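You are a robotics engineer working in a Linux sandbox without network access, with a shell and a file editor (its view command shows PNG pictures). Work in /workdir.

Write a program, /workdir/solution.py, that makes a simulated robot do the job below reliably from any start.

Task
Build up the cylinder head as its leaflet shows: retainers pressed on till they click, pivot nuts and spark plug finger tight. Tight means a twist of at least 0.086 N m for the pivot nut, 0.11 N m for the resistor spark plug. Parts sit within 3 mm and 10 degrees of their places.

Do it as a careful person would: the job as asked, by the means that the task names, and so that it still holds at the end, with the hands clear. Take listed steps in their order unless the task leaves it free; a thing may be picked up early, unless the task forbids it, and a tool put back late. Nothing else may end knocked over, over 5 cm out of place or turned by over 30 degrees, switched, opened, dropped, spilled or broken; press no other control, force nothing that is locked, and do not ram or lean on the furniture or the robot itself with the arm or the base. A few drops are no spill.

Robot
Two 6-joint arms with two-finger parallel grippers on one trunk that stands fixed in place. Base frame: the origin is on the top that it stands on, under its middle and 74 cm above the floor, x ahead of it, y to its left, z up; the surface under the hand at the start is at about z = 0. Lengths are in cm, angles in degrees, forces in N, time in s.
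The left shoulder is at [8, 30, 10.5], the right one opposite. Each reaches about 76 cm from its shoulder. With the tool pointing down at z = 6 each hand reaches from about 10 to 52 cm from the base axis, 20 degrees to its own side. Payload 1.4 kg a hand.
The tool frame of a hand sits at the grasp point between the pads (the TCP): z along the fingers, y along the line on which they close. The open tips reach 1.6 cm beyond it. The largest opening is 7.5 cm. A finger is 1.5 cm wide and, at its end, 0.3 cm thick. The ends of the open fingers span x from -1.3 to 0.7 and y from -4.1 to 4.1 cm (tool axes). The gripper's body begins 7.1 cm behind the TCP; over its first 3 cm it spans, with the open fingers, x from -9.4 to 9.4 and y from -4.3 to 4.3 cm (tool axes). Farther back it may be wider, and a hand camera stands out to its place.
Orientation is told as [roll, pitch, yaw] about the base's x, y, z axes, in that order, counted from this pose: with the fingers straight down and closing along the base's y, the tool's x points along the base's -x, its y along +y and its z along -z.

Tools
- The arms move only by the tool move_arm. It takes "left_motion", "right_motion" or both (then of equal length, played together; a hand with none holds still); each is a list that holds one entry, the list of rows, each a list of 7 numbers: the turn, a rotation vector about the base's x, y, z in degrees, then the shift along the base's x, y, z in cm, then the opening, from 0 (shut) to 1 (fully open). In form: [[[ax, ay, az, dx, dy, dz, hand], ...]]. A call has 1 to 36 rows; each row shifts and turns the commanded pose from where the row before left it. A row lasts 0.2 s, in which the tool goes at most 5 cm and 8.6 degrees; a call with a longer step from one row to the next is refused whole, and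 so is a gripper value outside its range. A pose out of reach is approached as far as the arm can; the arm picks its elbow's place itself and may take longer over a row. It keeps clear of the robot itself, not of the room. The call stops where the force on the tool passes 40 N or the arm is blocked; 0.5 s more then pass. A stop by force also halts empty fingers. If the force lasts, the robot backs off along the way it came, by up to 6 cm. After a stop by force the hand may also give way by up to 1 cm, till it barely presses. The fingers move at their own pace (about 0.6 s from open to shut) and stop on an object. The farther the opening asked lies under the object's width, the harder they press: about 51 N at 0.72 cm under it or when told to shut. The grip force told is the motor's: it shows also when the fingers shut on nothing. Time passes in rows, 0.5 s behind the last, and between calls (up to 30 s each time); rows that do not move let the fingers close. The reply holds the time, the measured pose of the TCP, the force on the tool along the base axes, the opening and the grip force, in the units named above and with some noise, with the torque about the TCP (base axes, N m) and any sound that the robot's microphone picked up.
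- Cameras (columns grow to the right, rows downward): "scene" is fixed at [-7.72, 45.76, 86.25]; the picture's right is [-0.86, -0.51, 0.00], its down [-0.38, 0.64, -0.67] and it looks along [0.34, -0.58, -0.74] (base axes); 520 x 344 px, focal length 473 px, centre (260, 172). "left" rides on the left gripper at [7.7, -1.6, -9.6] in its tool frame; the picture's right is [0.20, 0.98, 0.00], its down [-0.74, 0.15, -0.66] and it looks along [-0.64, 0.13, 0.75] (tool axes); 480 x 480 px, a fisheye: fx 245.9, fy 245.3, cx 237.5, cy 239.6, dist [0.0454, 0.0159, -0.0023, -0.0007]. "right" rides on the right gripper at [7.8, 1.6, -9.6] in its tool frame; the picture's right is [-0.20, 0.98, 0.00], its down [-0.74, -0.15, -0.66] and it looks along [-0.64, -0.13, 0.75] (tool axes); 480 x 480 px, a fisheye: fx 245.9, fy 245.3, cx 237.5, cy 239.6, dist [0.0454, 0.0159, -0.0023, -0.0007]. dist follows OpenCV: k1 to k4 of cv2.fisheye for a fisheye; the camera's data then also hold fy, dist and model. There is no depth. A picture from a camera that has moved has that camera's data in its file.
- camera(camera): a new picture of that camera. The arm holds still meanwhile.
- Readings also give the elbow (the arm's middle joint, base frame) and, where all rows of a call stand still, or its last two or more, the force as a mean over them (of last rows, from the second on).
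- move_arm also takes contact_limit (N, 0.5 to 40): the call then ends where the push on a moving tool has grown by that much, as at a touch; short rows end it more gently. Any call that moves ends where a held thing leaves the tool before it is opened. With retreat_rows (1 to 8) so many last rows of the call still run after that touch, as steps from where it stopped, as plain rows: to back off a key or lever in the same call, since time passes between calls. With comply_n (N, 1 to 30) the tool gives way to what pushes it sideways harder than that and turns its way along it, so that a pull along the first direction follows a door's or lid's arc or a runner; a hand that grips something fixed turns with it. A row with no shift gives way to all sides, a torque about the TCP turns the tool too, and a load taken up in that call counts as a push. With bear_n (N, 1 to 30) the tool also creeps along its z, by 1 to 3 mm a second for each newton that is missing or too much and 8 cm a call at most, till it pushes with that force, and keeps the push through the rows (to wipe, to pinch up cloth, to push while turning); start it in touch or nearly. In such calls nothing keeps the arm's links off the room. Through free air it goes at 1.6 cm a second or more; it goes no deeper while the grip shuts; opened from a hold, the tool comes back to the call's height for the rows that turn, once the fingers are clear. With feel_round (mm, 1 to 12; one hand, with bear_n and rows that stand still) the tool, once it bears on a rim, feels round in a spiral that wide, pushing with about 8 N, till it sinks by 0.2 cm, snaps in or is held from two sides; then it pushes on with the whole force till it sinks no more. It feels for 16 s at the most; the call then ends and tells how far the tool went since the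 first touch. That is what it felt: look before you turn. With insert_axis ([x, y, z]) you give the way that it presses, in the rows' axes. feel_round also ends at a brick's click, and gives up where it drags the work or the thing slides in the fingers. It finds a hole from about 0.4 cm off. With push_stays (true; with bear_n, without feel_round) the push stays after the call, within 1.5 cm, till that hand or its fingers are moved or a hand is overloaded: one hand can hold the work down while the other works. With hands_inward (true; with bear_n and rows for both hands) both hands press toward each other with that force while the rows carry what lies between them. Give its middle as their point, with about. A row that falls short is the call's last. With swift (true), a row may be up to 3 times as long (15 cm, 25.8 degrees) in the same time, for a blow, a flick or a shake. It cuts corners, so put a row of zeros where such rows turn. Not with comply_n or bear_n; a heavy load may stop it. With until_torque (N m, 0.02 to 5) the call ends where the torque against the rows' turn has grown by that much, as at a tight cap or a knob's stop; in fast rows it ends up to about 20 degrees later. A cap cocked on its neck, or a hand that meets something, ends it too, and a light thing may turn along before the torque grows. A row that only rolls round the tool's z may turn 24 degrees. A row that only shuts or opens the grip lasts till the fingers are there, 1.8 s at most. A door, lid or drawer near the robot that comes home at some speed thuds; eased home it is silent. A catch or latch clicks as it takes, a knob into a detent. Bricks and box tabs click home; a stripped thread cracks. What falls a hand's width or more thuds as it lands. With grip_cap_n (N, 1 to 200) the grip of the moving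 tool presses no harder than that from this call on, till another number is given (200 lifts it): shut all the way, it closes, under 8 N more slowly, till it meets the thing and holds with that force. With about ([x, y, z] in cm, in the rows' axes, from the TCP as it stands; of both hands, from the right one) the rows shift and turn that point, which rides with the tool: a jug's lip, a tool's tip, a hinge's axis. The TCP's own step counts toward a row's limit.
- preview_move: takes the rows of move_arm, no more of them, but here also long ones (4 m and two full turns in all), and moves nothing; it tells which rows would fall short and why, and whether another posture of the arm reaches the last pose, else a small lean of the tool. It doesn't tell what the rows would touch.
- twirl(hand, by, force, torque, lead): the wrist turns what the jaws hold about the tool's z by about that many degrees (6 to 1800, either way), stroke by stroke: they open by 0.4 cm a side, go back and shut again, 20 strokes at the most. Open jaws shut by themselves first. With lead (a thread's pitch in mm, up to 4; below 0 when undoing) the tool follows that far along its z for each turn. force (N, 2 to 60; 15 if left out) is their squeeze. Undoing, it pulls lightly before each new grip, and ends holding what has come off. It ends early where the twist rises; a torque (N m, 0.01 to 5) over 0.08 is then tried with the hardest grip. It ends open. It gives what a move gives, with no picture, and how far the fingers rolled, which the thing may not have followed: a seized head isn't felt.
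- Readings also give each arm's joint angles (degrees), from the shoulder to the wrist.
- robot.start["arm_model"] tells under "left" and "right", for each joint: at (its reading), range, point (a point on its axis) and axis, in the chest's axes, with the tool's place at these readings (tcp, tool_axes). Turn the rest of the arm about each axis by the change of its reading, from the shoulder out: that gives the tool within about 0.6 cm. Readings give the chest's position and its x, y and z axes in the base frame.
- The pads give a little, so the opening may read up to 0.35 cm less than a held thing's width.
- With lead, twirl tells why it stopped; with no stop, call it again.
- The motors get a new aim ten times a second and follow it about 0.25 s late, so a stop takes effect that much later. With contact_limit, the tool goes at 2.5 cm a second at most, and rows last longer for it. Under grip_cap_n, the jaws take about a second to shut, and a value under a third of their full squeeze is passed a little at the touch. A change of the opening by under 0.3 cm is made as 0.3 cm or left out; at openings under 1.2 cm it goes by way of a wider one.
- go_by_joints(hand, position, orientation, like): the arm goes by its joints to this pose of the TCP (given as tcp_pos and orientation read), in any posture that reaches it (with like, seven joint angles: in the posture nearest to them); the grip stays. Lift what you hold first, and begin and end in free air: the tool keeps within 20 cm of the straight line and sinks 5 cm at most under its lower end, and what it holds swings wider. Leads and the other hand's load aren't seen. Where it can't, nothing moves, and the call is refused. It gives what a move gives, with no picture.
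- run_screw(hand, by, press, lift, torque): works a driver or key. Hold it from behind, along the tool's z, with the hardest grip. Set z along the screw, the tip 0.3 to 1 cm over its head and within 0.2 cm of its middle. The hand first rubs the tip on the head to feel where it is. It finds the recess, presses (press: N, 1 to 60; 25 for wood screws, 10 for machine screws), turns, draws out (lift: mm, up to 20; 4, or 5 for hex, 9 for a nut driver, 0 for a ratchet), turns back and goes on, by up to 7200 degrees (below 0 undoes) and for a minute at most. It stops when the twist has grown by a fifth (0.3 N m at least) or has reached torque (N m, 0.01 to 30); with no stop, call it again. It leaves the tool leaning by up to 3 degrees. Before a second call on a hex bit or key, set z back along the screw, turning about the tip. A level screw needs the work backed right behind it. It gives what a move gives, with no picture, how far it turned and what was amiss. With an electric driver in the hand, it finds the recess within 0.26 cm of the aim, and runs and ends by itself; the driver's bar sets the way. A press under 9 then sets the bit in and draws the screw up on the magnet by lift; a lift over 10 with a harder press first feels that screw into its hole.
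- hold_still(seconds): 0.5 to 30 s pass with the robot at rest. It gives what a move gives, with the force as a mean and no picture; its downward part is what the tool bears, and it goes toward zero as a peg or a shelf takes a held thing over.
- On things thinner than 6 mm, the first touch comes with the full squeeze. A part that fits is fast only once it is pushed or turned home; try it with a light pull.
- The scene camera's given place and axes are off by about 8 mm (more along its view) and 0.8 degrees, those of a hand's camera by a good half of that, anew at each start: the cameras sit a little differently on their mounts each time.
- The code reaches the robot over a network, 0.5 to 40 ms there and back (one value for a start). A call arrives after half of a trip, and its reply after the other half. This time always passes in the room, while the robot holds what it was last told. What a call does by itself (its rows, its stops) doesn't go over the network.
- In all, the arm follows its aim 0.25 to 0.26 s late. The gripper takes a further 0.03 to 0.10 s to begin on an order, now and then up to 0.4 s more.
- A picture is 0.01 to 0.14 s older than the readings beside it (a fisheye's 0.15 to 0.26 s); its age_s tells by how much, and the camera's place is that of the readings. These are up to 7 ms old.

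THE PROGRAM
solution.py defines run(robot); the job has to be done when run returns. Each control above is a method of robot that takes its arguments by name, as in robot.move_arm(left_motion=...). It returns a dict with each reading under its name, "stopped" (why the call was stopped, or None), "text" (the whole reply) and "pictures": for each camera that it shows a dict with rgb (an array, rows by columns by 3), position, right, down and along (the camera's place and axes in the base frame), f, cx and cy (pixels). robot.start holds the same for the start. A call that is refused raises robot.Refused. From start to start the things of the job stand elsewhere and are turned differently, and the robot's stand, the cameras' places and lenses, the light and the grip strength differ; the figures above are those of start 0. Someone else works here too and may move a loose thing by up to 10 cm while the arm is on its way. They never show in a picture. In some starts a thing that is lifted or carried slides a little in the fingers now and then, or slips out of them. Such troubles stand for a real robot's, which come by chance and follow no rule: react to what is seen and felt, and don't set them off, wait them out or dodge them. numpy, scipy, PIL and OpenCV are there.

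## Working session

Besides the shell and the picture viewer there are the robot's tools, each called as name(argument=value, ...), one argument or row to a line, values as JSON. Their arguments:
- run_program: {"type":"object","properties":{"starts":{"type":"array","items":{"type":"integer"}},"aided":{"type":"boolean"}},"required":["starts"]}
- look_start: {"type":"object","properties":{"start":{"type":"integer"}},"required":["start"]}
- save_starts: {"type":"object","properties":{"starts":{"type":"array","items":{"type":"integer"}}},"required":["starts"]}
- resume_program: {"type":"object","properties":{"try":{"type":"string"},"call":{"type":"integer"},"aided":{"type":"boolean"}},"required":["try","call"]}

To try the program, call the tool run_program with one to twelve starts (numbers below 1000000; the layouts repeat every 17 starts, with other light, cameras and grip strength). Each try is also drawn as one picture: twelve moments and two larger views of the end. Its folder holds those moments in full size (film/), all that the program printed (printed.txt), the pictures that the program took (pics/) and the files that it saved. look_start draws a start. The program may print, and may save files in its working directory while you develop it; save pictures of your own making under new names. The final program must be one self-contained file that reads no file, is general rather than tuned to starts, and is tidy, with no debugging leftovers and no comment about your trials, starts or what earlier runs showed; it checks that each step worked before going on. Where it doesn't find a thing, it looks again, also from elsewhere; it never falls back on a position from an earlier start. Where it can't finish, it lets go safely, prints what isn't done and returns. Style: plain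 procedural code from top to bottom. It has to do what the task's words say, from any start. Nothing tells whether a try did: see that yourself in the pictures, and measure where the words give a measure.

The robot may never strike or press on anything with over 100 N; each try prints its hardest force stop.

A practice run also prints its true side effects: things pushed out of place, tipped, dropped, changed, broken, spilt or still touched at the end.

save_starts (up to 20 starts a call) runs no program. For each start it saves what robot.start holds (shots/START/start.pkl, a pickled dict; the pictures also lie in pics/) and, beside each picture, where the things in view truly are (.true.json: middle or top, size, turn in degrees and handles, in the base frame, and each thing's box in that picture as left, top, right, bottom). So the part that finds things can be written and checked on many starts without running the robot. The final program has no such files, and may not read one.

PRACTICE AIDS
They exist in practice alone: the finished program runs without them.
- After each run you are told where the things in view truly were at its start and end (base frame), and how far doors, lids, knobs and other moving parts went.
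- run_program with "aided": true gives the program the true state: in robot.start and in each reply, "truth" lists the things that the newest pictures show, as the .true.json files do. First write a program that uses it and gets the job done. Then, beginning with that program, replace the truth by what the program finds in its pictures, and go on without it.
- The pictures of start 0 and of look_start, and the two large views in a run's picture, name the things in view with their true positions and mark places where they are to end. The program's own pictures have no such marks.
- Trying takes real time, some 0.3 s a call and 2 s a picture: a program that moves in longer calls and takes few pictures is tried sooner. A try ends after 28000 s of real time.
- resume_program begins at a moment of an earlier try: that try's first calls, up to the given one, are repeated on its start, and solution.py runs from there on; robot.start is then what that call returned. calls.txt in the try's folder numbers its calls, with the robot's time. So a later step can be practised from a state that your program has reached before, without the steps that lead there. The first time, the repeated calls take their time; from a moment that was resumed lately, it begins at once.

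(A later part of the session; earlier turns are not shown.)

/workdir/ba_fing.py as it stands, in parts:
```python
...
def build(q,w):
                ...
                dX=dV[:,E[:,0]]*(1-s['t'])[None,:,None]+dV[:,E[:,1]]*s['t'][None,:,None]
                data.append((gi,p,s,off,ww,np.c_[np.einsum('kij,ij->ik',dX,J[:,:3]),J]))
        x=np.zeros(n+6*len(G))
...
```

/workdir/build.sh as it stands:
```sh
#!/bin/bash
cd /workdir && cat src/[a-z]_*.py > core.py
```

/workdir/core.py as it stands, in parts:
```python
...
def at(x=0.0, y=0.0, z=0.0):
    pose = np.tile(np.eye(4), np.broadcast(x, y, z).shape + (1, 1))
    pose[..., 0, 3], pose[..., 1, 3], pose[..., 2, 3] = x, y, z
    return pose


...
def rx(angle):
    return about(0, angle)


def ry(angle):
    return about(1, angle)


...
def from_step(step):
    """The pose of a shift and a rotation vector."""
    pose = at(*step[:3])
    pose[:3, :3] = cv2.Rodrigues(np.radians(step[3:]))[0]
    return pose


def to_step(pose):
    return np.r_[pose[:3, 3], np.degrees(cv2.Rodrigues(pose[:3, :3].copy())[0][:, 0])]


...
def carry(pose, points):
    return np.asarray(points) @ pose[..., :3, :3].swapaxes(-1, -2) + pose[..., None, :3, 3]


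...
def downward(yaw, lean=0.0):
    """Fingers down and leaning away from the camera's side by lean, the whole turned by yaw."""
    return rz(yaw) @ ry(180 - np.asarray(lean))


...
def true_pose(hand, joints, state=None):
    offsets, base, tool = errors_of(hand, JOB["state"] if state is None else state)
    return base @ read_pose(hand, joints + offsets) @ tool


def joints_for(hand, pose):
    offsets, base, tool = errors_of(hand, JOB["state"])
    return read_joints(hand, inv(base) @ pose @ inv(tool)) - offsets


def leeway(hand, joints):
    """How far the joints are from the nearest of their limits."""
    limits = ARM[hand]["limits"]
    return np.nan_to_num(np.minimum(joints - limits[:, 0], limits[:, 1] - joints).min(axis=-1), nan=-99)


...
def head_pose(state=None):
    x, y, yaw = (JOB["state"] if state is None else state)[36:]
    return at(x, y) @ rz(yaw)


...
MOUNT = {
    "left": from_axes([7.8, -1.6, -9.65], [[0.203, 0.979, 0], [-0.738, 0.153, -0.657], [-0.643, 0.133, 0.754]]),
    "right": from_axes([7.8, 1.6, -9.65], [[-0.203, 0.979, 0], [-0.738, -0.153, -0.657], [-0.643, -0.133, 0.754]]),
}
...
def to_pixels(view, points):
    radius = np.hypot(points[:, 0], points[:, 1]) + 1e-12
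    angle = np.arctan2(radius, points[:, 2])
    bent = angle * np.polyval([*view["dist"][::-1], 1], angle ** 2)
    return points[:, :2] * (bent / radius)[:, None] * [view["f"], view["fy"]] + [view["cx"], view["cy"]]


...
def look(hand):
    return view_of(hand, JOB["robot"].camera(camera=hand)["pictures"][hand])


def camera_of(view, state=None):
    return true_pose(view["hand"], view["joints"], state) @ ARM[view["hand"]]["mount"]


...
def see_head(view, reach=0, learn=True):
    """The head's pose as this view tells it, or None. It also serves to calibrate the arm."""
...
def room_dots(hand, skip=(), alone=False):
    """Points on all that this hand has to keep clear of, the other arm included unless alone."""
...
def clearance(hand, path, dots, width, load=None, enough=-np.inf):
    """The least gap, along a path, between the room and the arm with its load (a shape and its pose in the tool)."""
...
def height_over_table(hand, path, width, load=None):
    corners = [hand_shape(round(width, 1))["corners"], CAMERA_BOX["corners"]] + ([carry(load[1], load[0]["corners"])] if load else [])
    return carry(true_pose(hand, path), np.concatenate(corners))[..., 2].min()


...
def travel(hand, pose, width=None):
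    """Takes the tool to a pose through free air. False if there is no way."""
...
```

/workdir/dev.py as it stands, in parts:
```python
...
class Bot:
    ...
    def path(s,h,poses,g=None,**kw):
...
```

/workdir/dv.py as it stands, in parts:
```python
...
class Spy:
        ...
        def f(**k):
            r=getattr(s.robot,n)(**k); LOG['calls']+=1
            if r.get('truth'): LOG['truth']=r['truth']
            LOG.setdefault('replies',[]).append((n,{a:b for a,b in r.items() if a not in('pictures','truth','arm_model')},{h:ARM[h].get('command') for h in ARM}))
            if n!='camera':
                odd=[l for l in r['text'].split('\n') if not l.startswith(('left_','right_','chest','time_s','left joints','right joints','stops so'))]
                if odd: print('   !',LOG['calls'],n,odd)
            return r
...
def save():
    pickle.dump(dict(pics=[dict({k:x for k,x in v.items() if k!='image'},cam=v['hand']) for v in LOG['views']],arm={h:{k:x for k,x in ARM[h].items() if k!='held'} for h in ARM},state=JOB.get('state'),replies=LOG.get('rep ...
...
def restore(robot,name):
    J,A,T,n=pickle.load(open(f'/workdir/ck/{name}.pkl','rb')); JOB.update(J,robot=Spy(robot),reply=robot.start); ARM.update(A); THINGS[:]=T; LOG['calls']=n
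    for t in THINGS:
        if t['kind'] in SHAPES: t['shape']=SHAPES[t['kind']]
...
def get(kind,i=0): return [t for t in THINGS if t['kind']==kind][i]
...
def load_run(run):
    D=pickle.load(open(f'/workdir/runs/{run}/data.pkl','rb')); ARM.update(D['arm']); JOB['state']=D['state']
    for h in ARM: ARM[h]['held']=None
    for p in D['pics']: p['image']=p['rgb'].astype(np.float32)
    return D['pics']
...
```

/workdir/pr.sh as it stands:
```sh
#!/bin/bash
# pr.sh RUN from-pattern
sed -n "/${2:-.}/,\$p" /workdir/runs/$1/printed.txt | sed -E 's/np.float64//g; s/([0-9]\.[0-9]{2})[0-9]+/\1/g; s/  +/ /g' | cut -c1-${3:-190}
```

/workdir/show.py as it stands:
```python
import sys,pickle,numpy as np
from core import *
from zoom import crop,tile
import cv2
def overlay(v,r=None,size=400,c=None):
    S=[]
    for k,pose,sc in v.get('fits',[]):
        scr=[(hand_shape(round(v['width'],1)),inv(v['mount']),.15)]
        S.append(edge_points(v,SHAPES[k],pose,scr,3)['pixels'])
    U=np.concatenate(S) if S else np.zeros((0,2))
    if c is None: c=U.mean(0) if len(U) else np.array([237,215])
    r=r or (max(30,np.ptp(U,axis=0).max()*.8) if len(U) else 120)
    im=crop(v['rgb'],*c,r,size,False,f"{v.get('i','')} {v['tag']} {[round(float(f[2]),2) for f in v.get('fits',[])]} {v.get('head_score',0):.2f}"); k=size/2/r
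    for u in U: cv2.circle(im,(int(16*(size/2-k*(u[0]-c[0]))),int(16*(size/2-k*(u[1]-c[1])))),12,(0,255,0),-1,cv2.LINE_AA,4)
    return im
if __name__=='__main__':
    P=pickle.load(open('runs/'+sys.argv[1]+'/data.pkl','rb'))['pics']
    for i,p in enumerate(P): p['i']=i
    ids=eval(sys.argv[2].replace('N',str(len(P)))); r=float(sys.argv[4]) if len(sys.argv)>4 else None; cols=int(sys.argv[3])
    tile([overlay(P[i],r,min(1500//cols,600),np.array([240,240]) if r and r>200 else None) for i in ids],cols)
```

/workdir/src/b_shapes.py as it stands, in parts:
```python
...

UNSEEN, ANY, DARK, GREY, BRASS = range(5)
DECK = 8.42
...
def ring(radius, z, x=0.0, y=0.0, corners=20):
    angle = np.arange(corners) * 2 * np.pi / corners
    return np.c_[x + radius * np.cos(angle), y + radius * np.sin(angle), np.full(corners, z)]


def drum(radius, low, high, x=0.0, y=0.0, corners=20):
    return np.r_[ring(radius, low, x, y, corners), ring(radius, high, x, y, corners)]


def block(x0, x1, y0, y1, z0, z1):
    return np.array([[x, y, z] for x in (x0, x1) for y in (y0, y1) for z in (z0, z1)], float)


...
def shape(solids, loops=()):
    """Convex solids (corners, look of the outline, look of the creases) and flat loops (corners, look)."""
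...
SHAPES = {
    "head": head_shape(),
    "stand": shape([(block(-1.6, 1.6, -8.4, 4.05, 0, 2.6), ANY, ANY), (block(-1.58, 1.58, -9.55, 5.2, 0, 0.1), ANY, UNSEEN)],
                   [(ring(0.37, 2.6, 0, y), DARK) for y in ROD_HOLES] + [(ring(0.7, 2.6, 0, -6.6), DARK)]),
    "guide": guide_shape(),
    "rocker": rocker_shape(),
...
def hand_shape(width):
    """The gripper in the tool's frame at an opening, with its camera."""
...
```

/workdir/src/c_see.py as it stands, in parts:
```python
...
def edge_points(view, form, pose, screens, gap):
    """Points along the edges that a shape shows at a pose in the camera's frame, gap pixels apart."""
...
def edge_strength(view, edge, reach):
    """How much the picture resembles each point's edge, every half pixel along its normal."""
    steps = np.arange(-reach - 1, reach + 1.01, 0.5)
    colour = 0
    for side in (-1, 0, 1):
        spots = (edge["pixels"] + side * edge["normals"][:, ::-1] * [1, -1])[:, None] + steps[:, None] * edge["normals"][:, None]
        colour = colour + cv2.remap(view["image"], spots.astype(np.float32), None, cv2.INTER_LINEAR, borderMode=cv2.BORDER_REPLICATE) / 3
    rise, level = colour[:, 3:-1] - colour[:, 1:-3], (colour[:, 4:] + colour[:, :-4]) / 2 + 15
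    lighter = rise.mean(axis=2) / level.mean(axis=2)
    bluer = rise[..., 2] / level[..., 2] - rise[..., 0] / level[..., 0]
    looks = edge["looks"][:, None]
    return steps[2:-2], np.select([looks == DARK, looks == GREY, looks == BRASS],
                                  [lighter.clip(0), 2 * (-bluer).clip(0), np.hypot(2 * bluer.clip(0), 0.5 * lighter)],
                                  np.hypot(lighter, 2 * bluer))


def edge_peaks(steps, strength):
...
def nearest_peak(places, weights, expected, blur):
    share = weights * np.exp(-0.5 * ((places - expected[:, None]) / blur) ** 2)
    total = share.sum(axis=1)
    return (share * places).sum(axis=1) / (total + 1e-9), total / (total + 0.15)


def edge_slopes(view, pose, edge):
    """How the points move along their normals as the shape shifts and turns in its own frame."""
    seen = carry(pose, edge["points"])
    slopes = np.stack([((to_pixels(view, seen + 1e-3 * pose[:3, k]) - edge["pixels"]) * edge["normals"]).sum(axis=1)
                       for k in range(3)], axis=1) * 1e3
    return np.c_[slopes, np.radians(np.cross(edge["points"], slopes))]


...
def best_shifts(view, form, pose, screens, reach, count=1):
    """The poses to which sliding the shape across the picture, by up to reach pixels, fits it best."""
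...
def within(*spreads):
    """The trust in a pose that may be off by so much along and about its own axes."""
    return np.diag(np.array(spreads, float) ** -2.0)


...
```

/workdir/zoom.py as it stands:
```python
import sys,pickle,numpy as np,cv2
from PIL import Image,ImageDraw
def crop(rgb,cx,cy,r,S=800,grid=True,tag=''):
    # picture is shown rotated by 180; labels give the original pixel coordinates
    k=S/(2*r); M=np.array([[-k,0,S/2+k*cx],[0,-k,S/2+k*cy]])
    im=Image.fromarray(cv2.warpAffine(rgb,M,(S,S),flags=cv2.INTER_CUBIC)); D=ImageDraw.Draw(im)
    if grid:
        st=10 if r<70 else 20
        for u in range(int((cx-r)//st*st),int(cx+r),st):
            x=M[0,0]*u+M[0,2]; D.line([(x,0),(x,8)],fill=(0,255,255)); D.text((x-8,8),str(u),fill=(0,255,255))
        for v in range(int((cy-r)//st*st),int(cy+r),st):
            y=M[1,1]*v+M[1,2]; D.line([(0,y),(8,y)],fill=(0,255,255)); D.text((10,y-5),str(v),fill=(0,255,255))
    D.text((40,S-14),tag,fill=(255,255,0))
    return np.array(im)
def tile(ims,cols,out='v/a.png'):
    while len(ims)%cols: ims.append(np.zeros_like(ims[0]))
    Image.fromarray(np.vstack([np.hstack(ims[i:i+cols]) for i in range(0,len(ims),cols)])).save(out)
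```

```bash
cd /workdir && ./pr.sh 019_start2 MOVED | grep -v -E "^ (seen|settle)" | head -128 | cut -c1-150; python3 - <<'E'
import pickle
P=pickle.load(open('/workdir/runs/019_start2/data.pkl','rb'))['pics']
print([(i,p['tag'][:9]) for i,p in enumerate(P) if i==0 or p['tag']!=P[i-1]['tag']],len(P))
E
```

```text
MOVED
left lean@pick 15 lean in part 15 -> goal23
 [71] touch 0.22 low 1.41 on head [ 7.42 34.64 1.79] F [0.7, 1.2, 7.3] M [0.05, 0.13, -0.02] w 3.17 0.2 
 [75] closed on head [ 7.38 34.43 3. ] F [-0.4, 0.5, -0.2] M [0.01, 0.01, 0.02] w 2.02 18.0 
 in hand 0.47 [ 0.04 0.02 -0.01] [-0.09 0.05 0.02]
 head 0.71 hand 0.44 [ 0.12 -0.01 -0.03] part on head [-0.1 -0.3 5.42 0.24 -0.24 -0.02]
 head 0.70 hand 0.41 [ 0.08 -0.03 -0.02] part on head [-0.07 -0.01 4.03 0.17 0.23 -0.34]
 head 0.69 hand 0.40 [ 0.59 -0. -0.15] part on head [-0.58 -0.16 4.38 -0.12 -0.23 -0.16]
 [88] part [ 0.14 -0.13 1.26] z 9.68 tilt [0.14 0.46] F [-0.1, -1.7, 1.3] w 2.02 ((0.74), (0.45))
 [90] part [ 0.07 0.07 -0.09] z 8.33 tilt [0.26 0.21] F [1.4, -1.3, 2.0] w 2.02 ((0.71), (0.55))
True
 [92] part [ 0.07 0.09 -0.08] z 8.34 tilt [-0.73 0.28] F [1.7, -1.0, 2.7] w 2.02 ((0.72), (0.54))
truth [([34.5, 4.0, 10.0], -143.0, 0, [8.5, 11.5]), ([47.4, 3.1, 1.5], -11.0, 0, [0.0, 3.0])]
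left lean@pick 15 lean in part 15 -> goal5
 [102] touch -0.01 low 1.41 on head [10.27 -2.81 1.56] F [0.4, 0.0, 6.3] M [0.04, -0.05, -0.02] w 3.19 0.1 
 [106] closed on head [10.29 -2.6 2.91] F [-0.4, 0.2, 0.0] M [0.03, 0.01, 0.04] w 2.02 17.5 
 in hand 0.64 [ 0.07 -0.02 -0.01] [-0.08 0.06 0.02]
 head 0.77 hand 0.48 [ 0.03 -0.03 -0.01] part on head [-0.23 0.21 5.35 0.12 0.27 -0.33]
 head 0.77 hand 0.40 [ 0.03 -0. -0.01] part on head [ 0.18 -0.05 4.34 0.15 -0.19 0.41]
 head 0.77 hand 0.49 [ 0.13 -0.02 -0.03] part on head [-0.06 0.16 4.22 0.04 -0.12 -0.13]
 [119] part [-0.37 -0.09 1.25] z 9.67 tilt [0.26 0.13] F [2.7, -2.1, 1.9] w 1.97 ((0.76), (0.43))
 [121] part [-0.05 0.07 0.22] z 8.64 tilt [0.33 0.19] F [0.3, -0.7, 5.3] w 1.97 ((0.73), (0.54))
True
 [123] part [-0.04 0.09 0.22] z 8.64 tilt [0.07 0.42] F [1.4, -0.8, 7.7] w 1.97 ((0.74), (0.59))
truth [([34.5, 4.0, 10.0], -143.0, 0, [8.5, 11.5]), ([34.5, 8.2, 10.0], 73.0, 0, [8.5, 11.5])]
left lean@pick 15 lean in part 15 -> goal0
 [133] touch 0.03 low 0.25 on head [-2.64 15.15 1.59] F [-1.0, -0.9, 11.2] M [0.22, 0.07, 0.02] w 3.17 0.0 
 [137] closed on head [-2.52 15.13 1.72] F [1.8, -0.3, -0.3] M [0.04, 0.01, 0.0] w 1.97 30.8 
 in hand 0.80 [ 0.08 -0.02 -0.02] [-0.18 0.02 0.05]
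 head 0.80 hand 0.78 [ 0.03 0. -0.01] part on head [-0.11 -0.01 2.67 -0.27 0.07 -0.38]
 head 0.79 hand 0.76 [-0.02 0.02 0.01] part on head [0.02 0.06 1.75 0.23 0.11 0.25]
 head 0.79 hand 0.73 [ 0.01 0. -0. ] part on head [0.01 0.07 1.74 0.19 0.15 0.26]
 [148] part [-0.11 -0.04 0.28] z 11.28 tilt [-0.04 -0.31] F [3.0, -0.4, 2.1] w 1.97 ((0.79), (0.68))
True
truth [([34.5, 3.9, 11.7], -175.0, 0, [11.2, 12.1]), ([41.1, 18.3, 0.5], 123.0, 0, [0.0, 0.9])]
 [160] touch on head [-2.2 -2.11 13.69] F [1.9, -0.6, 4.6] M [0.02, 0.06, -0.02] w 0.74 0.1 
 [161] 5 on head [-2.28 -2.13 13.6 ] F [0.2, 0.2, 7.0] M [0.02, 0.0, 0.01] w 0.74 0.4 
 [-2.58 -2.18 12.07] [-0.72 -0.52 0.13] [-0. 1.32 0.98 0.69 0.21 0.07]
 [162] 10 on head [-2.3 -2.11 13.52] F [-0.9, 1.4, 9.5] M [0.0, 0.01, -0.01] w 0.74 0.1 
 [-2.6 -2.16 11.99] [-0.72 -0.52 0.13] [-0. 2.64 1.95 1.39 0.42 0.13]
 ! 163 move_arm ['heard: snap']
 [163] 15 on head [-2.28 -2.03 13.38] F [-1.6, 0.3, 13.9] M [0.01, -0.21, 0.05] w 0.77 0.4 
 [-2.59 -2.08 11.86] [-0.54 -0.56 0.08] [-0. 3.95 2.93 2.08 0.62 0.2 ]
left lean@pick 15 lean in part 15 -> goal0
 [172] touch -0.00 low 0.25 on head [ 3.7 12.69 1.56] F [-1.1, 0.6, 8.7] M [0.21, 0.0, 0.05] w 3.24 0.1 
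 [176] closed on head [ 3.47 12.3 1.64] F [-1.6, 0.6, -0.2] M [-0.03, -0.02, -0.02] w 2.09 30.1 
 in hand 0.82 [ 0.03 -0.03 -0. ] [ 0.04 0. -0.01]
 head 0.73 hand 0.78 [ 0.04 -0.03 -0.01] part on head [-0.33 0.08 2.58 -0.66 0.24 -0.26]
 head 0.77 hand 0.73 [ 0.01 -0.01 -0. ] part on head [-0.03 -0.05 1.68 0.06 0.19 -0. ]
 head 0.77 hand 0.76 [-0.01 -0. 0. ] part on head [-0.03 -0.05 1.68 0.18 0.14 0.01]
 [186] part [-0.07 0.03 0.19] z 11.19 tilt [ 0.27 -0.05] F [1.6, -2.2, 0.4] w 2.09 ((0.77), (0.76))
True
truth [([34.5, 3.9, 11.6], -175.0, 0, [11.1, 12.0]), ([34.5, 8.1, 11.7], 124.0, 0, [11.2, 12.1])]
 [196] touch on head [-2.27 2.27 14.03] F [1.2, -1.1, 4.7] M [0.01, 0.05, -0.04] w 0.84 0.1 
 [197] 5 on head [-2.3 2.26 13.98] F [-1.6, 2.3, 6.2] M [-0.01, 0.03, -0.01] w 0.84 0.1 
 [-2.62 2.17 12.41] [-0.65 -0.86 -0.1 ] [-0. 1.22 0.98 0.73 0.17 0.06]
 [198] 10 on head [-2.3 2.26 13.92] F [0.4, 0.2, 13.6] M [0.01, 0.06, -0.02] w 0.84 0.1 
 [-2.62 2.17 12.35] [-0.56 -0.89 -0.18] [-0. 2.43 1.97 1.46 0.33 0.11]
 [199] 15 on head [-2.33 2.28 13.84] F [0.2, 0.4, 17.7] M [-0.04, 0.03, -0.01] w 0.84 0.0 
 [-2.65 2.19 12.27] [-0.56 -0.89 -0.18] [-0. 3.65 2.95 2.19 0.5 0.17]
 [200] 20 on head [-2.34 2.3 13.78] F [-1.2, 1.1, 21.2] M [-0.02, 0.03, 0.03] w 0.86 0.1 
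 [-2.66 2.22 12.21] [-0.35 -0.84 -0.22] [-0. 4.86 3.94 2.92 0.67 0.23]
 [201] 25 on head [-2.5 2.37 13.35] F [0.5, 1.5, 24.6] M [-0.08, 0.07, 0.0] w 0.86 0.0 
 [-2.84 2.3 11.78] [ 0.16 -0.04 -0.23] [-0. 6.08 4.92 3.64 0.83 0.28]
 [202] 30 on head [-2.51 2.44 13.19] F [0.7, 0.3, 29.1] M [-0.07, 0.05, 0.02] w 0.86 0.1 
 [-2.85 2.37 11.62] [ 0.3 0.13 -0.31] [-0. 7.29 5.91 4.37 1. 0.34]
 [203] 35 on head [-2.54 2.45 13.12] F [1.1, -0.5, 34.7] M [-0.12, 0.05, -0.04] w 0.86 0.1 
 [-2.89 2.39 11.56] [ 0.45 0.3 -0.28] [-0. 8.51 6.89 5.1 1.17 0.4 ]
CKPT 2_ret call 205
left lean@pick 30 lean in part 30 -> goal1
 stand 0.75 [-0.14 0.17 0. ]
 stand 0.77 [0.22 0.01 0. ]
 stand 0.78 [-0.05 -0.08 0. ]
 [214] closed on head [ 3.53 -15.4 11.14] F [1.4, -1.2, 0.2] M [0.03, 0.02, -0.03] w 0.48 32.0 
 in hand 0.74 [-0.08 -0. 0.05] [0. 0.02 0. ]
 head 0.71 hand 0.71 [0. 0.05 0. ] part on head [-0.34 0.29 7.42 0.85 -0.16 -0.34]
 head 0.72 hand 0.63 [-0. -0.04 -0. ] part on head [0.1 0.3 6.6 0.08 0.56 0.49]
 head 0.71 hand 0.63 [-0. 0.01 0. ] part on head [ 0.04 0.02 6.83 0.27 0.23 -0.08]
[([39.0, 3.9, 16.4], -74.0, 2, [10.7, 22.2]), ([41.1, -14.1, 6.1], -90.0, 2, [0.4, 11.9])]
 [229] part [-0.07 -0.21 6.29] z 10.09 tilt [-0.92 0.95] F [1.3, -0.3, 5.7] w 0.48 ((0.73), (0.66))
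 [231] part [ 0.05 -0.92 6.3 ] z 10.1 tilt [-1.28 1.6 ] F [1.5, -1.0, 4.2] w 0.48 ((0.72), (0.61))
 [234] part [0.11 0.02 5.05] z 8.85 tilt [ 0.14 -0.14] F [2.3, -1.5, 1.5] w 0.48 ((0.74), (0.67))
True
[([39.1, 3.9, 14.6], -74.0, 2, [8.9, 20.4]), ([41.1, -14.1, 6.1], -90.0, 2, [0.4, 11.9])]
 [236] part [ 0.02 -0.22 3.42] z 7.22 tilt [0.71 0.85] F [2.4, -1.5, 0.8] w 0.48 ((0.75), (0.65))
[([39.0, 3.8, 13.0], -74.0, 2, [7.3, 18.8]), ([41.1, -14.1, 6.1], -90.0, 2, [0.4, 11.9])]
 [238] part [-0.08 -0.33 0.92] z 4.72 tilt [ 0.26 -0.04] F [3.4, -0.7, 0.7] w 0.48 ((0.76), (0.71))
[([39.0, 3.8, 10.6], -75.0, 2, [4.8, 16.3]), ([41.1, -14.1, 6.1], -90.0, 2, [0.4, 11.9])]
 [240] part [-0.02 -0.25 -0.24] z 3.56 tilt [-0.02 0.36] F [1.8, -2.2, 1.1] w 0.48 ((0.74), (0.72))
[([39.0, 3.9, 9.4], -75.0, 2, [3.6, 15.1]), ([41.1, -14.1, 6.1], -90.0, 2, [0.4, 11.9])]
truth [([38.9, 3.9, 6.7], -74.0, 0, [1.0, 12.5]), ([41.1, -14.1, 6.1], -90.0, 2, [0.4, 11.9])]
right lean@pick 35 lean in part 35 -> goal1
 stand 0.79 [0.1 0.24 0. ]
 stand 0.78 [ 0.18 -0.19 0. ]
 stand 0.76 [ 0.01 -0.04 0. ]
 [252] closed on head [ 3.84 -20.74 11.41] F [-0.3, -0.8, 0.6] M [0.01, 0.06, 0.01] w 0.5 33.2 
 in hand 0.76 [ 0.08 0. -0.05] [-0. -0.04 -0. ]
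 head 0.68 hand 0.62 [ 0. -0.01 -0. ] part on head [-0.12 -0.08 7.89 -0.03 -0.6 -0.08]
 head 0.61 hand 0.56 [-0. 0.01 0. ] part on head [-0.37 0.36 6.78 0.17 0.39 0.55]
 head 0.66 hand 0.66 [ 0. -0.01 -0. ] part on head [ 0.22 -0.15 7.07 -0.16 -0.52 -0.16]
[([38.9, 3.9, 6.7], -74.0, 0, [1.0, 12.5]), ([39.1, 8.0, 16.7], -75.0, 1, [10.9, 22.4])]
 [270] part [ 0.2 -0.01 5.6 ] z 9.4 tilt [-0.44 -0.49] F [1.6, 1.0, 0.9] w 0.5 ((0.72), (0.72))
True
[([38.9, 3.9, 6.7], -74.0, 0, [1.0, 12.5]), ([39.1, 8.0, 15.2], -75.0, 1, [9.4, 20.9])]
 [272] part [0.13 0.01 3.44] z 7.24 tilt [-0.06 0.04] F [1.9, 2.7, 1.2] w 0.5 ((0.72), (0.67))
[([38.9, 3.9, 6.7], -74.0, 0, [1.0, 12.5]), ([39.0, 8.1, 13.0], -75.0, 2, [7.3, 18.7])]
 [274] part [ 0.22 -0.05 0.81] z 4.61 tilt [-0.53 0.52] F [1.8, 3.4, 0.7] w 0.5 ((0.72), (0.68))
[([38.9, 3.9, 6.7], -74.0, 0, [1.0, 12.5]), ([39.0, 8.1, 10.4], -75.0, 2, [4.7, 16.1])]
 [276] part [ 0.16 0.11 -0.27] z 3.53 tilt [-0.4 0.02] F [3.1, 2.3, 1.2] w 0.5 ((0.71), (0.72))
[([38.9, 4.0, 6.7], -74.0, 0, [1.0, 12.5]), ([39.0, 8.2, 9.3], -75.0, 2, [3.6, 15.0])]
truth [([38.9, 4.0, 6.7], -74.0, 0, [1.0, 12.5]), ([38.9, 8.1, 6.7], -75.0, 0, [1.0, 12.5])]
CKPT 2_rods call 279
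right lean@pick 30 lean in part 30 -> goal0
 [285] touch 0.18 low 0.32 on head [ 17.82 -21.9 1.75] F [2.8, -0.6, 6.2] M [-0.02, 0.16, 0.01] w 3.12 0.1 
 [289] closed on head [ 17.75 -22.15 1.92] F [4.1, 0.7, 1.2] M [-0.04, -0.01, 0.02] w 1.85 30.6 
 in hand 0.52 [-0.01 6.18 0.29] [ 0.26 -0. -0.18]
 head 0.77 hand 0.35 [ 0.35 0.05 -0.23] part on head [-0.61 -0.28 2.05 -1.69 4.89 -0.52]
 head 0.72 hand 0.41 [-0.02 0.05 0.01] part on head [-0.08 0.32 1.76 0.3 0.26 0.2 ]
 head 0.73 hand 0.40 [-0.01 -0.01 0.01] part on head [ 0.17 -0.07 1.78 0.62 0.02 -0.24]
[([37.4, 3.8, 14.8], -89.0, 10, [13.4, 16.2]), ([22.3, 16.6, 0.9], -42.0, 0, [0.0, 1.7])]
 [307] part [ 0.14 -0.01 1.86] z 14.11 tilt [-2.02 -0.74] F [0.4, 1.3, 6.1] w 1.85 ((0.73), (0.43))
 [309] part [0.05 0.25 1.83] z 14.08 tilt [-2.31 -0.93] F [0.6, -0.7, 4.1] w 1.85 ((0.73), (0.44))
 [312] part [-0.01 0.12 1.81] z 14.06 tilt [-0.76 -1.06] F [-1.2, 0.5, 8.3] w 1.85 ((0.74), (0.4))
 [314] part [0.3 0.29 1.86] z 14.11 tilt [-0.84 -1.73] F [-0.8, 1.2, 5.9] w 1.85 ((0.73), (0.41))
 [317] part [0.14 0. 1.81] z 14.06 tilt [-1.05 -1.29] F [-1.0, 0.3, 6.8] w 1.85 ((0.75), (0.39))
 [319] part [0.3 0.28 1.87] z 14.12 tilt [-1.33 -1.95] F [-1.2, 0.7, 5.8] w 1.85 ((0.73), (0.37))
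 [322] part [0.1 0.01 1.82] z 14.07 tilt [-1.27 -1.18] F [-1.0, -0.1, 6.6] w 1.85 ((0.73), (0.41))
 [324] part [0.15 0.62 1.85] z 14.1 tilt [-1.32 -2.17] F [-0.3, -0.7, 6.6] w 1.85 ((0.72), (0.42))
[(0, ''), (14, 'pick guid'), (19, 'align'), (25, 'released'), (26, 'pick spri'), (32, 'align'), (38, 'released'), (39, 'pick spri'), (44, 'align'), (50, 'released'), (51, 'pick reta'), (56, 'align'), (60, 'released'), (63, 'pick reta'), (68, 'align'), (72, 'released'), (75, 'pick rod'), (79, 'align'), (88, 'released'), (89, 'pick rod'), (93, 'align'), (100, 'released'), (101, 'pick rock'), (106, 'align'), (121, 'released'), (122, 'pick rock'), (127, 'align'), (132, 'released')] 133
```

```bash
cd /workdir && python3 show.py 019_start2 "[101,104,105,106,108,109,122,125,126,127,129,132]" 4 48
```

```text
(no output)
```

View /workdir/v/a.png

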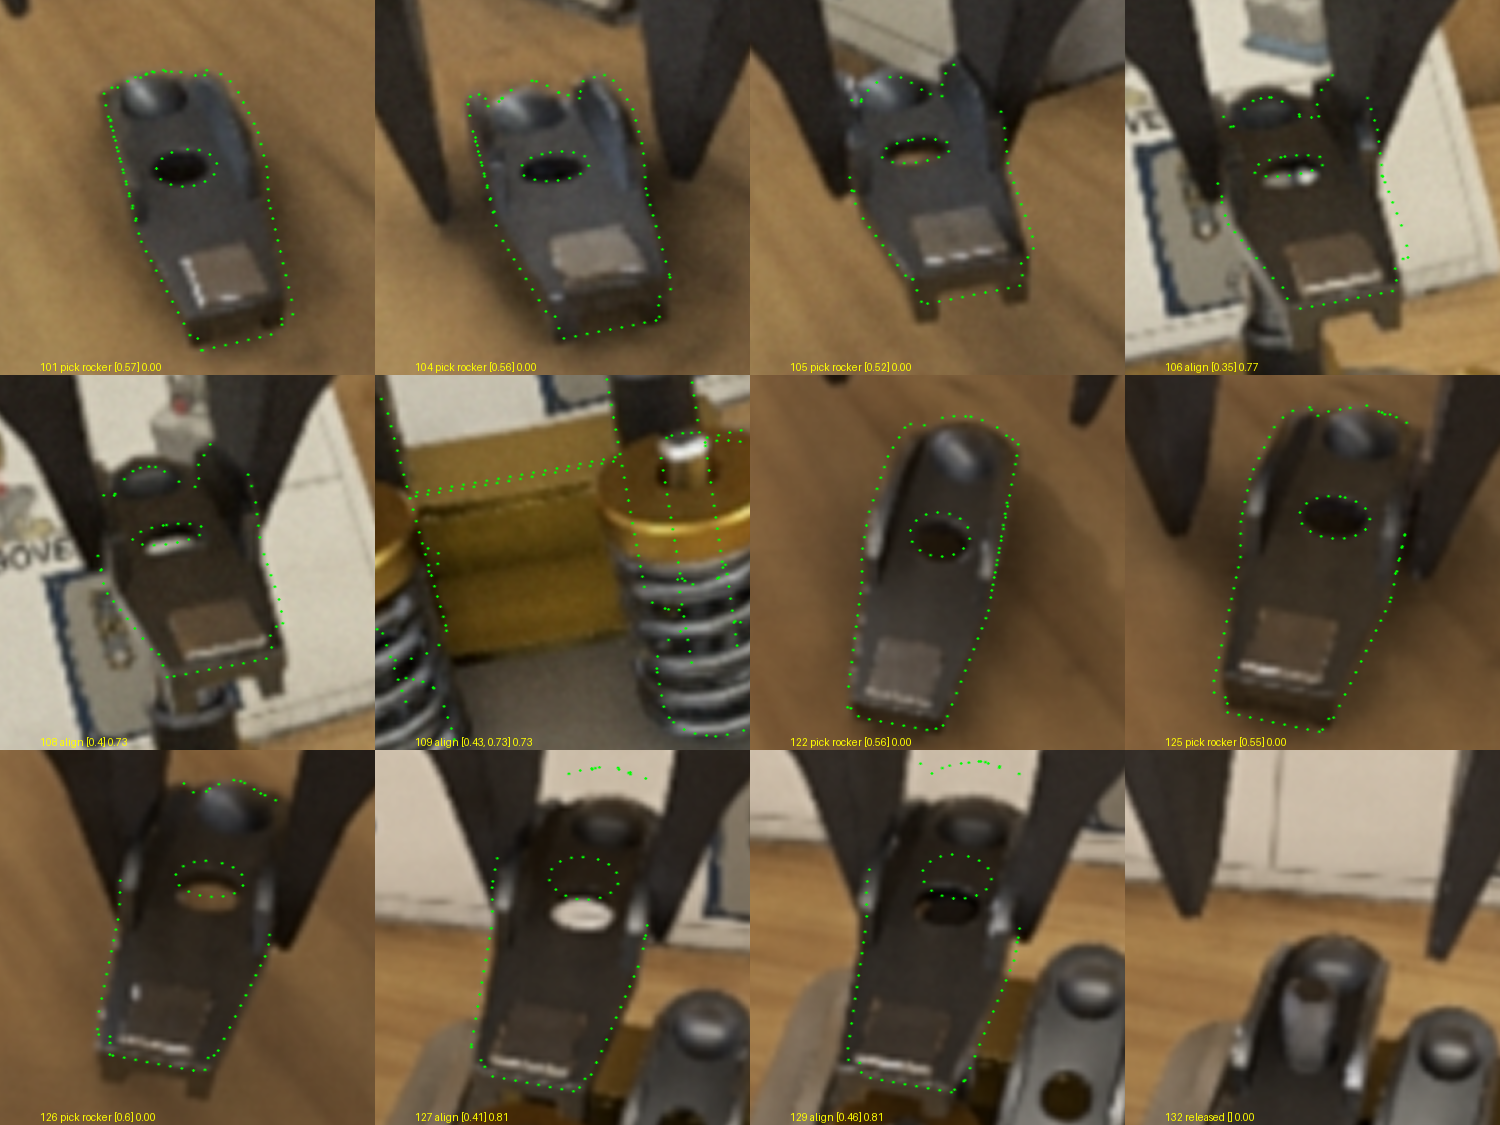

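```bash
cd /workdir && cat > solution.py <<'E'
import sys; sys.path.insert(0,'/workdir')
from dv import *
def run(robot):
    restore(robot,'2_rockers'); h='left'
    try:
        target=carry(head_pose(),[[-.5,2.1,12.6]])[0]; rnd=np.random.default_rng(0); n=30000
        turns=downward(rnd.uniform(-180,180,n),rnd.uniform(-30,100,n))@rx(rnd.uniform(-40,40,n))
        rays=(turns@ry(rnd.uniform(-60,-35,n))@rx(rnd.uniform(-15,15,n)))[:,:3,2]
        eyes=target-rays*rnd.uniform(8,13,(n,1)); Q=joints_for(h,at(*eyes.T)@turns@at(*-MOUNT[h][:3,3])); ok=leeway(h,Q)>3
        rays2=(turns@ry(rnd.uniform(-25,0,n))@rx(rnd.uniform(-15,15,n)))[:,:3,2]
        eyes=target-rays2*rnd.uniform(8,14,(n,1)); Q2=joints_for(h,at(*eyes.T)@turns@at(*-MOUNT[h][:3,3])); ok2=leeway(h,Q2)>3
        Q=Q2[ok2]; R=rays2[ok2]; dots=room_dots(h); print(len(Q))
        for az,el in [(-90,0),(-90,25),(-60,5),(-120,10),(-30,10),(0,10),(-90,55),(-45,85)]:
            d=np.array([np.cos(np.radians(az))*np.cos(np.radians(el)),np.sin(np.radians(az))*np.cos(np.radians(el)),-np.sin(np.radians(el))])
            for k in np.argsort(-R@d)[:150]:
                if clearance(h,Q[k][None],dots,7.5)>1.5 and height_over_table(h,Q[k][None],7.5)>1.5 and travel(h,true_pose(h,Q[k]),7.5):
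                    v=look(h); H=see_head(v,20,False); v['H']=H; print(az,el,R[k],v['head_score']); break
    finally: save()
E
```

```text
(no output)
```

resume_program(
  try="019_start2",
  call=373,
  aided=true,
)

```text
start 2: the program ran to its end; ended at 567 s after 16 calls; force stops 0; side effects: none; picture: runs/020_start2/film.png
truly, at the start (base frame, cm): push rod guide middle [19.4, 1.0, 0.8], turned -97.0 degrees; valve spring middle [41.3, 31.9, 1.5], turned -130.0 degrees; push rod middle [41.1, -9.7, 6.1], turned -90.0 degrees; rocker arm middle [54.4, -15.9, 0.9], turned -11.0 degrees; valve spring middle [47.4, 3.1, 1.5], turned -11.0 degrees; push rod middle [41.1, -14.1, 6.1], turned -90.0 degrees; rocker arm middle [22.3, 16.6, 0.9], turned -42.0 degrees; spring retainer middle [34.7, 20.8, 0.5], turned -170.0 degrees; pivot nut middle [36.6, -4.4, 0.8], turned 9.0 degrees; spring retainer middle [41.1, 18.3, 0.5], turned 123.0 degrees; pivot nut middle [49.6, -4.2, 0.8], turned 124.0 degrees; resistor spark plug middle [24.2, -3.5, 0.9], turned 33.0 degrees; cylinder head leaflet middle [65.4, 13.9, 13.3], turned -82.0 degrees
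truly, at the end (base frame, cm): push rod guide middle [38.1, 6.0, 9.3], turned -90.0 degrees; valve spring middle [34.5, 3.9, 10.0], turned -143.0 degrees; push rod middle [38.9, 3.9, 6.7], turned -74.0 degrees; rocker arm middle [37.1, 5.9, 10.4], turned -95.0 degrees; rocker arm middle [36.9, 8.1, 13.0], turned -91.0 degrees; spring retainer middle [34.5, 3.9, 11.6], turned -175.0 degrees; pivot nut middle [36.6, -4.4, 0.8], turned 9.0 degrees; spring retainer middle [34.5, 8.1, 11.7], turned 124.0 degrees; pivot nut middle [49.6, -4.2, 0.8], turned 124.0 degrees; resistor spark plug middle [24.2, -3.5, 0.9], turned 33.0 degrees; cylinder head leaflet middle [65.4, 13.9, 13.3], turned -82.0 degrees
10597
-90 0 [ 0. -1.  0.] 0.5643449696960713
-90 25 [-0.   -0.9  -0.43] 0.6885484661817052
-60 5 [ 0.5  -0.86 -0.09] 0.48015964609858847
-120 10 [-0.44 -0.87 -0.23] 0.6541756084548603
-30 10 [ 0.86 -0.48 -0.18] 0.44325727414370597
0 10 [ 0.99  0.01 -0.17] 0.5433653724936267
-90 55 [ 0.01 -0.56 -0.83] 0.7391057079314561
-45 85 [ 0.07 -0.06 -1.  ] 0.7704163589654179
```

```bash
cd /workdir && cat > t5.py <<'E'
from dv import *
from zoom import crop,tile
from show import overlay
P=load_run('020_start2'); ims=[]
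for i,p in enumerate(P):
    H=p['H'] if p['H'] is not None else head_pose()
    T=inv(camera_of(p))@H@at(0,2.1,12.1); c=to_pixels(p,carry(T,[[-.3,0,.8]]))[0]
    ims.append(crop(p['rgb'],*c,4.2*246/norm(T[:3,3]),500,False,str(i)))
tile(ims,3)
E
python3 t5.py
```

```text
(no output)
```

View /workdir/v/a.png

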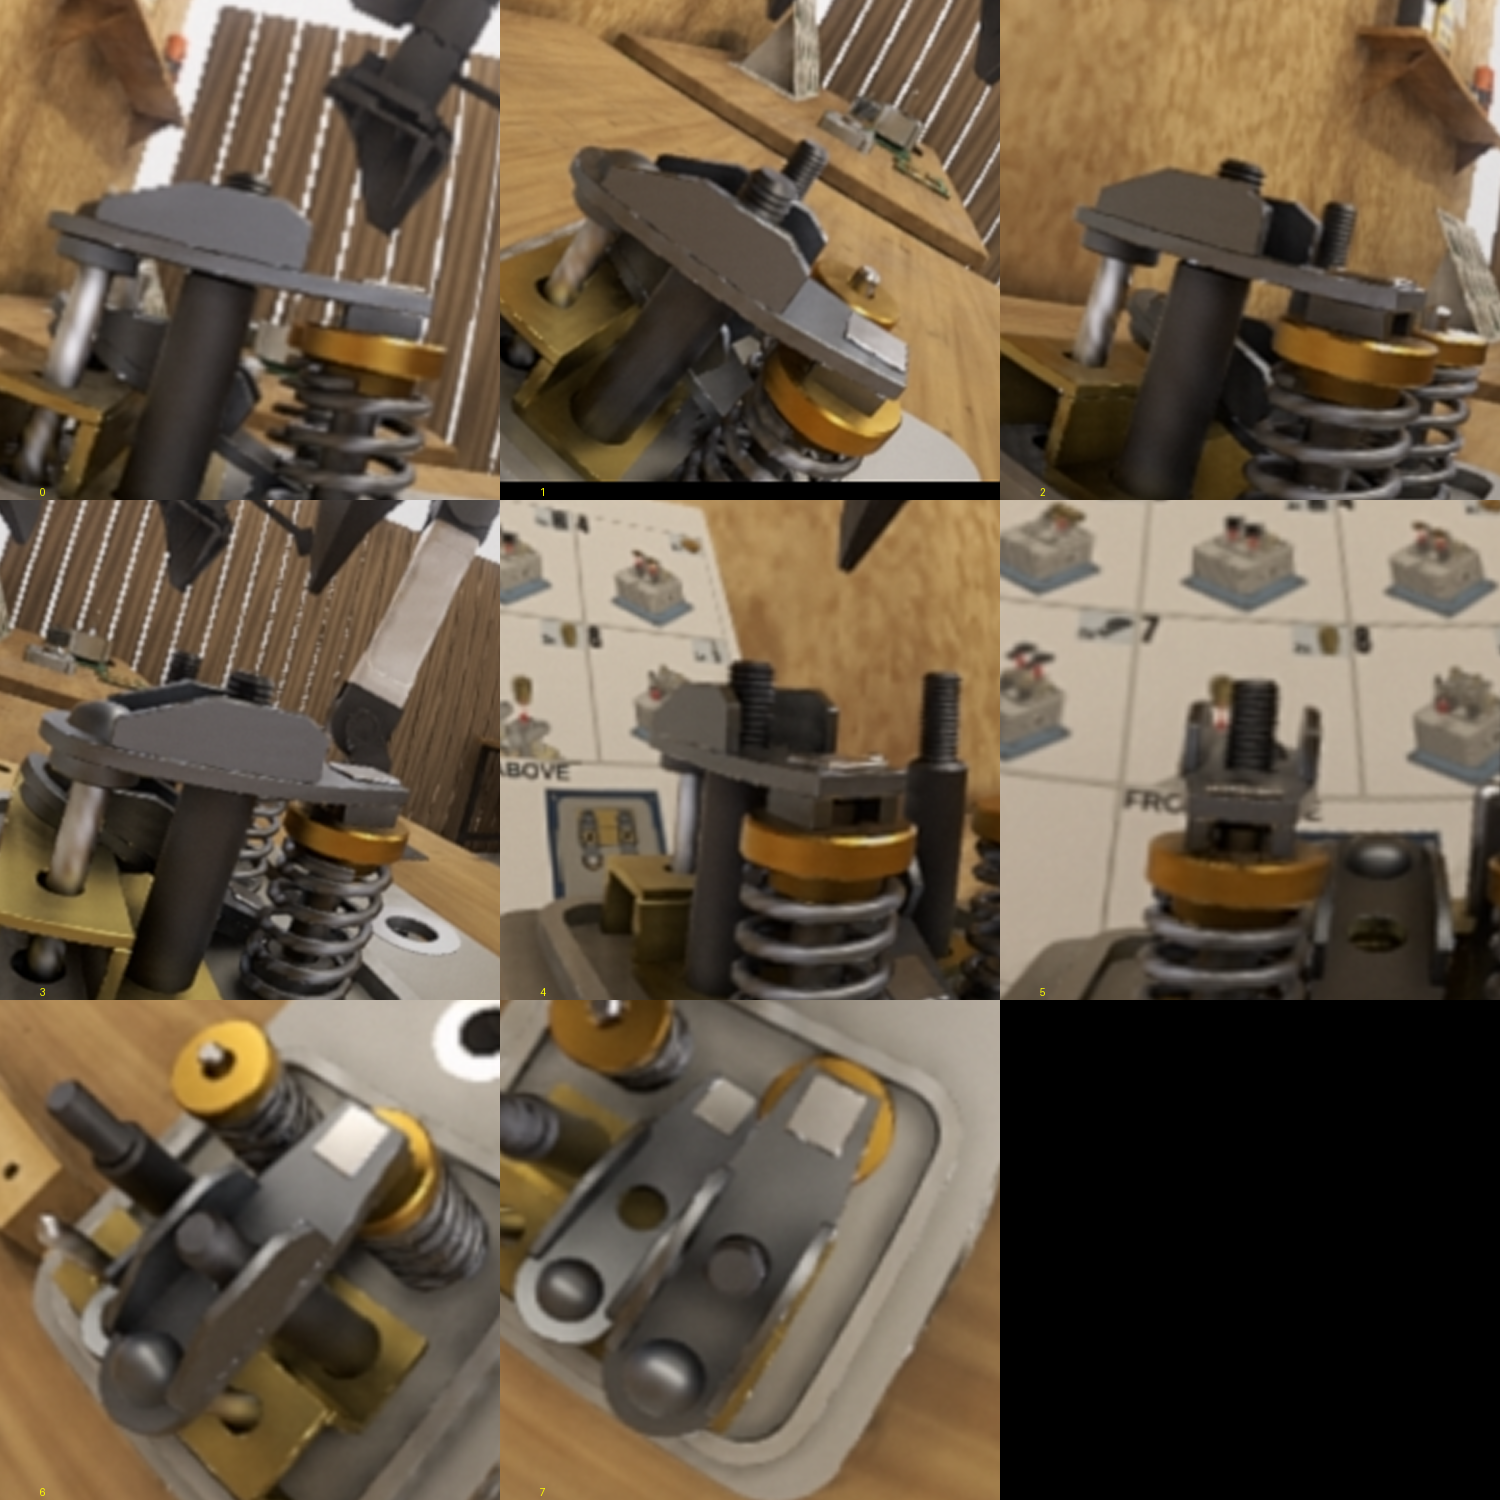

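```bash
cd /workdir && python3 - <<'E'
s=open('src/b_shapes.py').read()
s=s.replace("UNSEEN, ANY, DARK, GREY, BRASS = range(5)","UNSEEN, ANY, DARK, GREY, STEEL, BRASS = range(6)")
open('src/b_shapes.py','w').write(s)
s=open('src/c_see.py').read()
s=s.replace('''    return steps[2:-2], np.select([looks == DARK, looks == GREY, looks == BRASS],
                                  [lighter.clip(0), 2 * (-bluer).clip(0), np.hypot(2 * bluer.clip(0), 0.5 * lighter)],
                                  np.hypot(lighter, 2 * bluer))''','''    dark, grey = lighter.clip(0), 2 * (-bluer).clip(0)
    return steps[2:-2], np.select([looks == DARK, looks == GREY, looks == STEEL, looks == BRASS],
                                  [dark, grey, np.hypot(0.6 * dark, grey), np.hypot(2 * bluer.clip(0), 0.5 * lighter)],
                                  np.hypot(lighter, 2 * bluer))''')
open('src/c_see.py','w').write(s)
E
./build.sh; cat > bb.py <<'E'
"""fit shape parameters and poses to several views"""
from dv import *
from zoom import crop,tile
from show import overlay
def G(q): return type('G',(),q)
def verts(b): return np.concatenate([s[0] for s in b[0]]+[l[0] for l in b[1]])
def bafit(build,par,sd,views,sigs=(3,2,2,1.2,1.2,.8,.6,.6)):
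    """views: [pic,T,screens,trust]"""
    keys=[k for k in par if sd.get(k,.2)>0]; p0=dict(par); T0=[v[1].copy() for v in views]; n=len(keys)
    for sg in sigs:
        b=build(G(par)); f=shape(*b); V=verts(b); E=cKDTree(V).query(f['ends'])[1]
        dV=np.array([(verts(build(G(dict(par,**{k:par[k]+1e-3}))))-V)*1e3 for k in keys]); data=[]
        A,B=f['ends'][:,0],f['ends'][:,1]
        for p,T,o,tr in views:
            e=edge_points(p,f,T,o,1.5); X=e['points']; t=(((X[:,None]-A)*(B-A)).sum(2)/((B-A)**2).sum(1)).clip(0,1)
            k=norm(X[:,None]-A-t[...,None]*(B-A),axis=2).argmin(1); t=t[np.arange(len(X)),k]
            pk=edge_peaks(*edge_strength(p,e,np.ceil(3*sg+1))); J=edge_slopes(p,T,e)
            dX=dV[:,E[k,0]]*(1-t)[None,:,None]+dV[:,E[k,1]]*t[None,:,None]
            data.append([pk,np.c_[np.einsum('kij,ij->ik',dX,J[:,:3]),J],0])
        x=np.zeros(n+6*len(views)); W=np.zeros((len(x),)*2); W[:n,:n]=np.diag([1/sd.get(k,.2)**2 for k in keys])
        for i,v in enumerate(views): W[n+6*i:n+6*i+6,n+6*i:n+6*i+6]=v[3]
        x0=np.r_[[p0[k]-par[k] for k in keys],np.concatenate([to_step(inv(v[1])@t) for v,t in zip(views,T0)])]
        for it in range(15):
            H=W.copy(); g=W@x0
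            for i,d in enumerate(data):
                pk,J,_=d; ix=np.r_[:n,n+6*i:n+6*i+6]; y,k=nearest_peak(*pk,J@x[ix],sg); d[2]=k.mean(); k=k/(4*sg*sg)
                H[np.ix_(ix,ix)]+=J.T@(J*k[:,None]); g[ix]+=J.T@(k*y)
            x=np.linalg.solve(H,g)
        par=dict(par,**{k:par[k]+x[i] for i,k in enumerate(keys)})
        for i,v in enumerate(views): v[1]=v[1]@from_step(x[n+6*i:n+6*i+6])
    C=np.sqrt(np.diag(inv(H))); print(' '.join(f'{k}={par[k]:.3f}({C[i]:.2f})' for i,k in enumerate(keys))); print('inl',np.array([d[2] for d in data]))
    SHAPES['x']=shape(*build(G(par)))
    return par,[overlay(dict(p,fits=[('x',T,d[2])]),None,375) for (p,T,o,tr),d in zip(views,data)]
def own(p): return [(hand_shape(round(p['width'],1)),inv(p['mount']),.15)]
E
cat > t5.py <<'E'
from bb import *
def rocker(g):
    half=np.r_[ring(g.rd,0,g.xd,corners=16)[:5],[[g.xk,g.w,0],[g.x0,g.w0,0]]]; plate=np.r_[half,half*[1,-1,1]]
    S=[(np.r_[plate+[0,0,g.z0],plate+[0,0,g.z1]],STEEL,UNSEEN),(np.r_[ring(g.rb,g.z1,g.xd),ring(g.rb*.75,g.z1+g.hb*.65,g.xd),ring(g.rb*.3,g.z1+g.hb,g.xd)],STEEL,UNSEEN),(drum(g.rc,g.zc,g.z0,g.xd),STEEL,UNSEEN)]
    wall=[(g.a0,g.z1),(g.a0,g.za),(g.a1,g.zt),(g.a2,g.zt),(g.a3,g.zb),(g.a3,g.z1)]
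    for s in(1,-1):
        S+=[(np.array([[x,s*y,z] for x,z in wall for y in (g.wi,g.wo)]),STEEL,UNSEEN),(block(g.l0,g.l1,g.li,g.lo,0,g.z0)*[1,s,1],STEEL,UNSEEN)]
    return S,[(ring(g.rh,g.z1),DARK),(np.array([[g.p0,-g.pw,g.z1+.03],[g.p1,-g.pw,g.z1+.03],[g.p1,g.pw,g.z1+.03],[g.p0,g.pw,g.z1+.03]]),ANY)]
par=dict(rd=.93,xd=2,xk=-1.2,w=.95,x0=-3.25,w0=.67,z0=.4,z1=.7,rb=.6,hb=.5,rc=.6,zc=.03,a0=-1.19,za=1.3,a1=-.75,zt=1.7,a2=.6,a3=2.04,zb=1.1,wi=.8,wo=.97,l0=-3.15,l1=-2.05,li=.38,lo=.64,rh=.476,p0=-3.05,p1=-2.05,pw=.48)
P=load_run('020_start2'); views=[]
for p in P:
    H=see_head(p,20,False) if p['H'] is None else p['H']
    H=head_pose() if H is None else H
    T=inv(camera_of(p))@H@at(0,2.1,12.05); views.append([p,T,own(p)+[(SHAPES['head'],inv(camera_of(p))@H,.05)],within(.15,.15,.15,1.5,1.5,1.5)])
P=load_run('019_start2')
for i in (101,104,122,125):
    p=P[i]; views.append([p,p['fits'][0][1],own(p),within(.3,.3,.05,.3,.3,3)])
for i,j in ((105,104),(106,104),(126,125),(127,125)):
    p=P[i]; T=P[j]['fits'][0][1]; T=best_shifts(p,shape(*rocker(G(par))),T,own(p),10)[0]; views.append([p,T,own(p),within(.2,.2,.1,1,1,3)])
par,ims=bafit(rocker,par,dict(xd=.01),views); tile(ims,4)
E
python3 t5.py
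```

```text
Traceback (most recent call last):
  File "/workdir/t5.py", line 12, in <module>
    H=see_head(p,20,False) if p['H'] is None else p['H']
      ~~~~~~~~^^^^^^^^^^^^
  File "/workdir/core.py", line 507, in see_head
    camera, form, screens = camera_of(view), SHAPES["head"], screens_in(view, JOB["head"])
                                                                              ~~~^^^^^^^^
KeyError: 'head'
```

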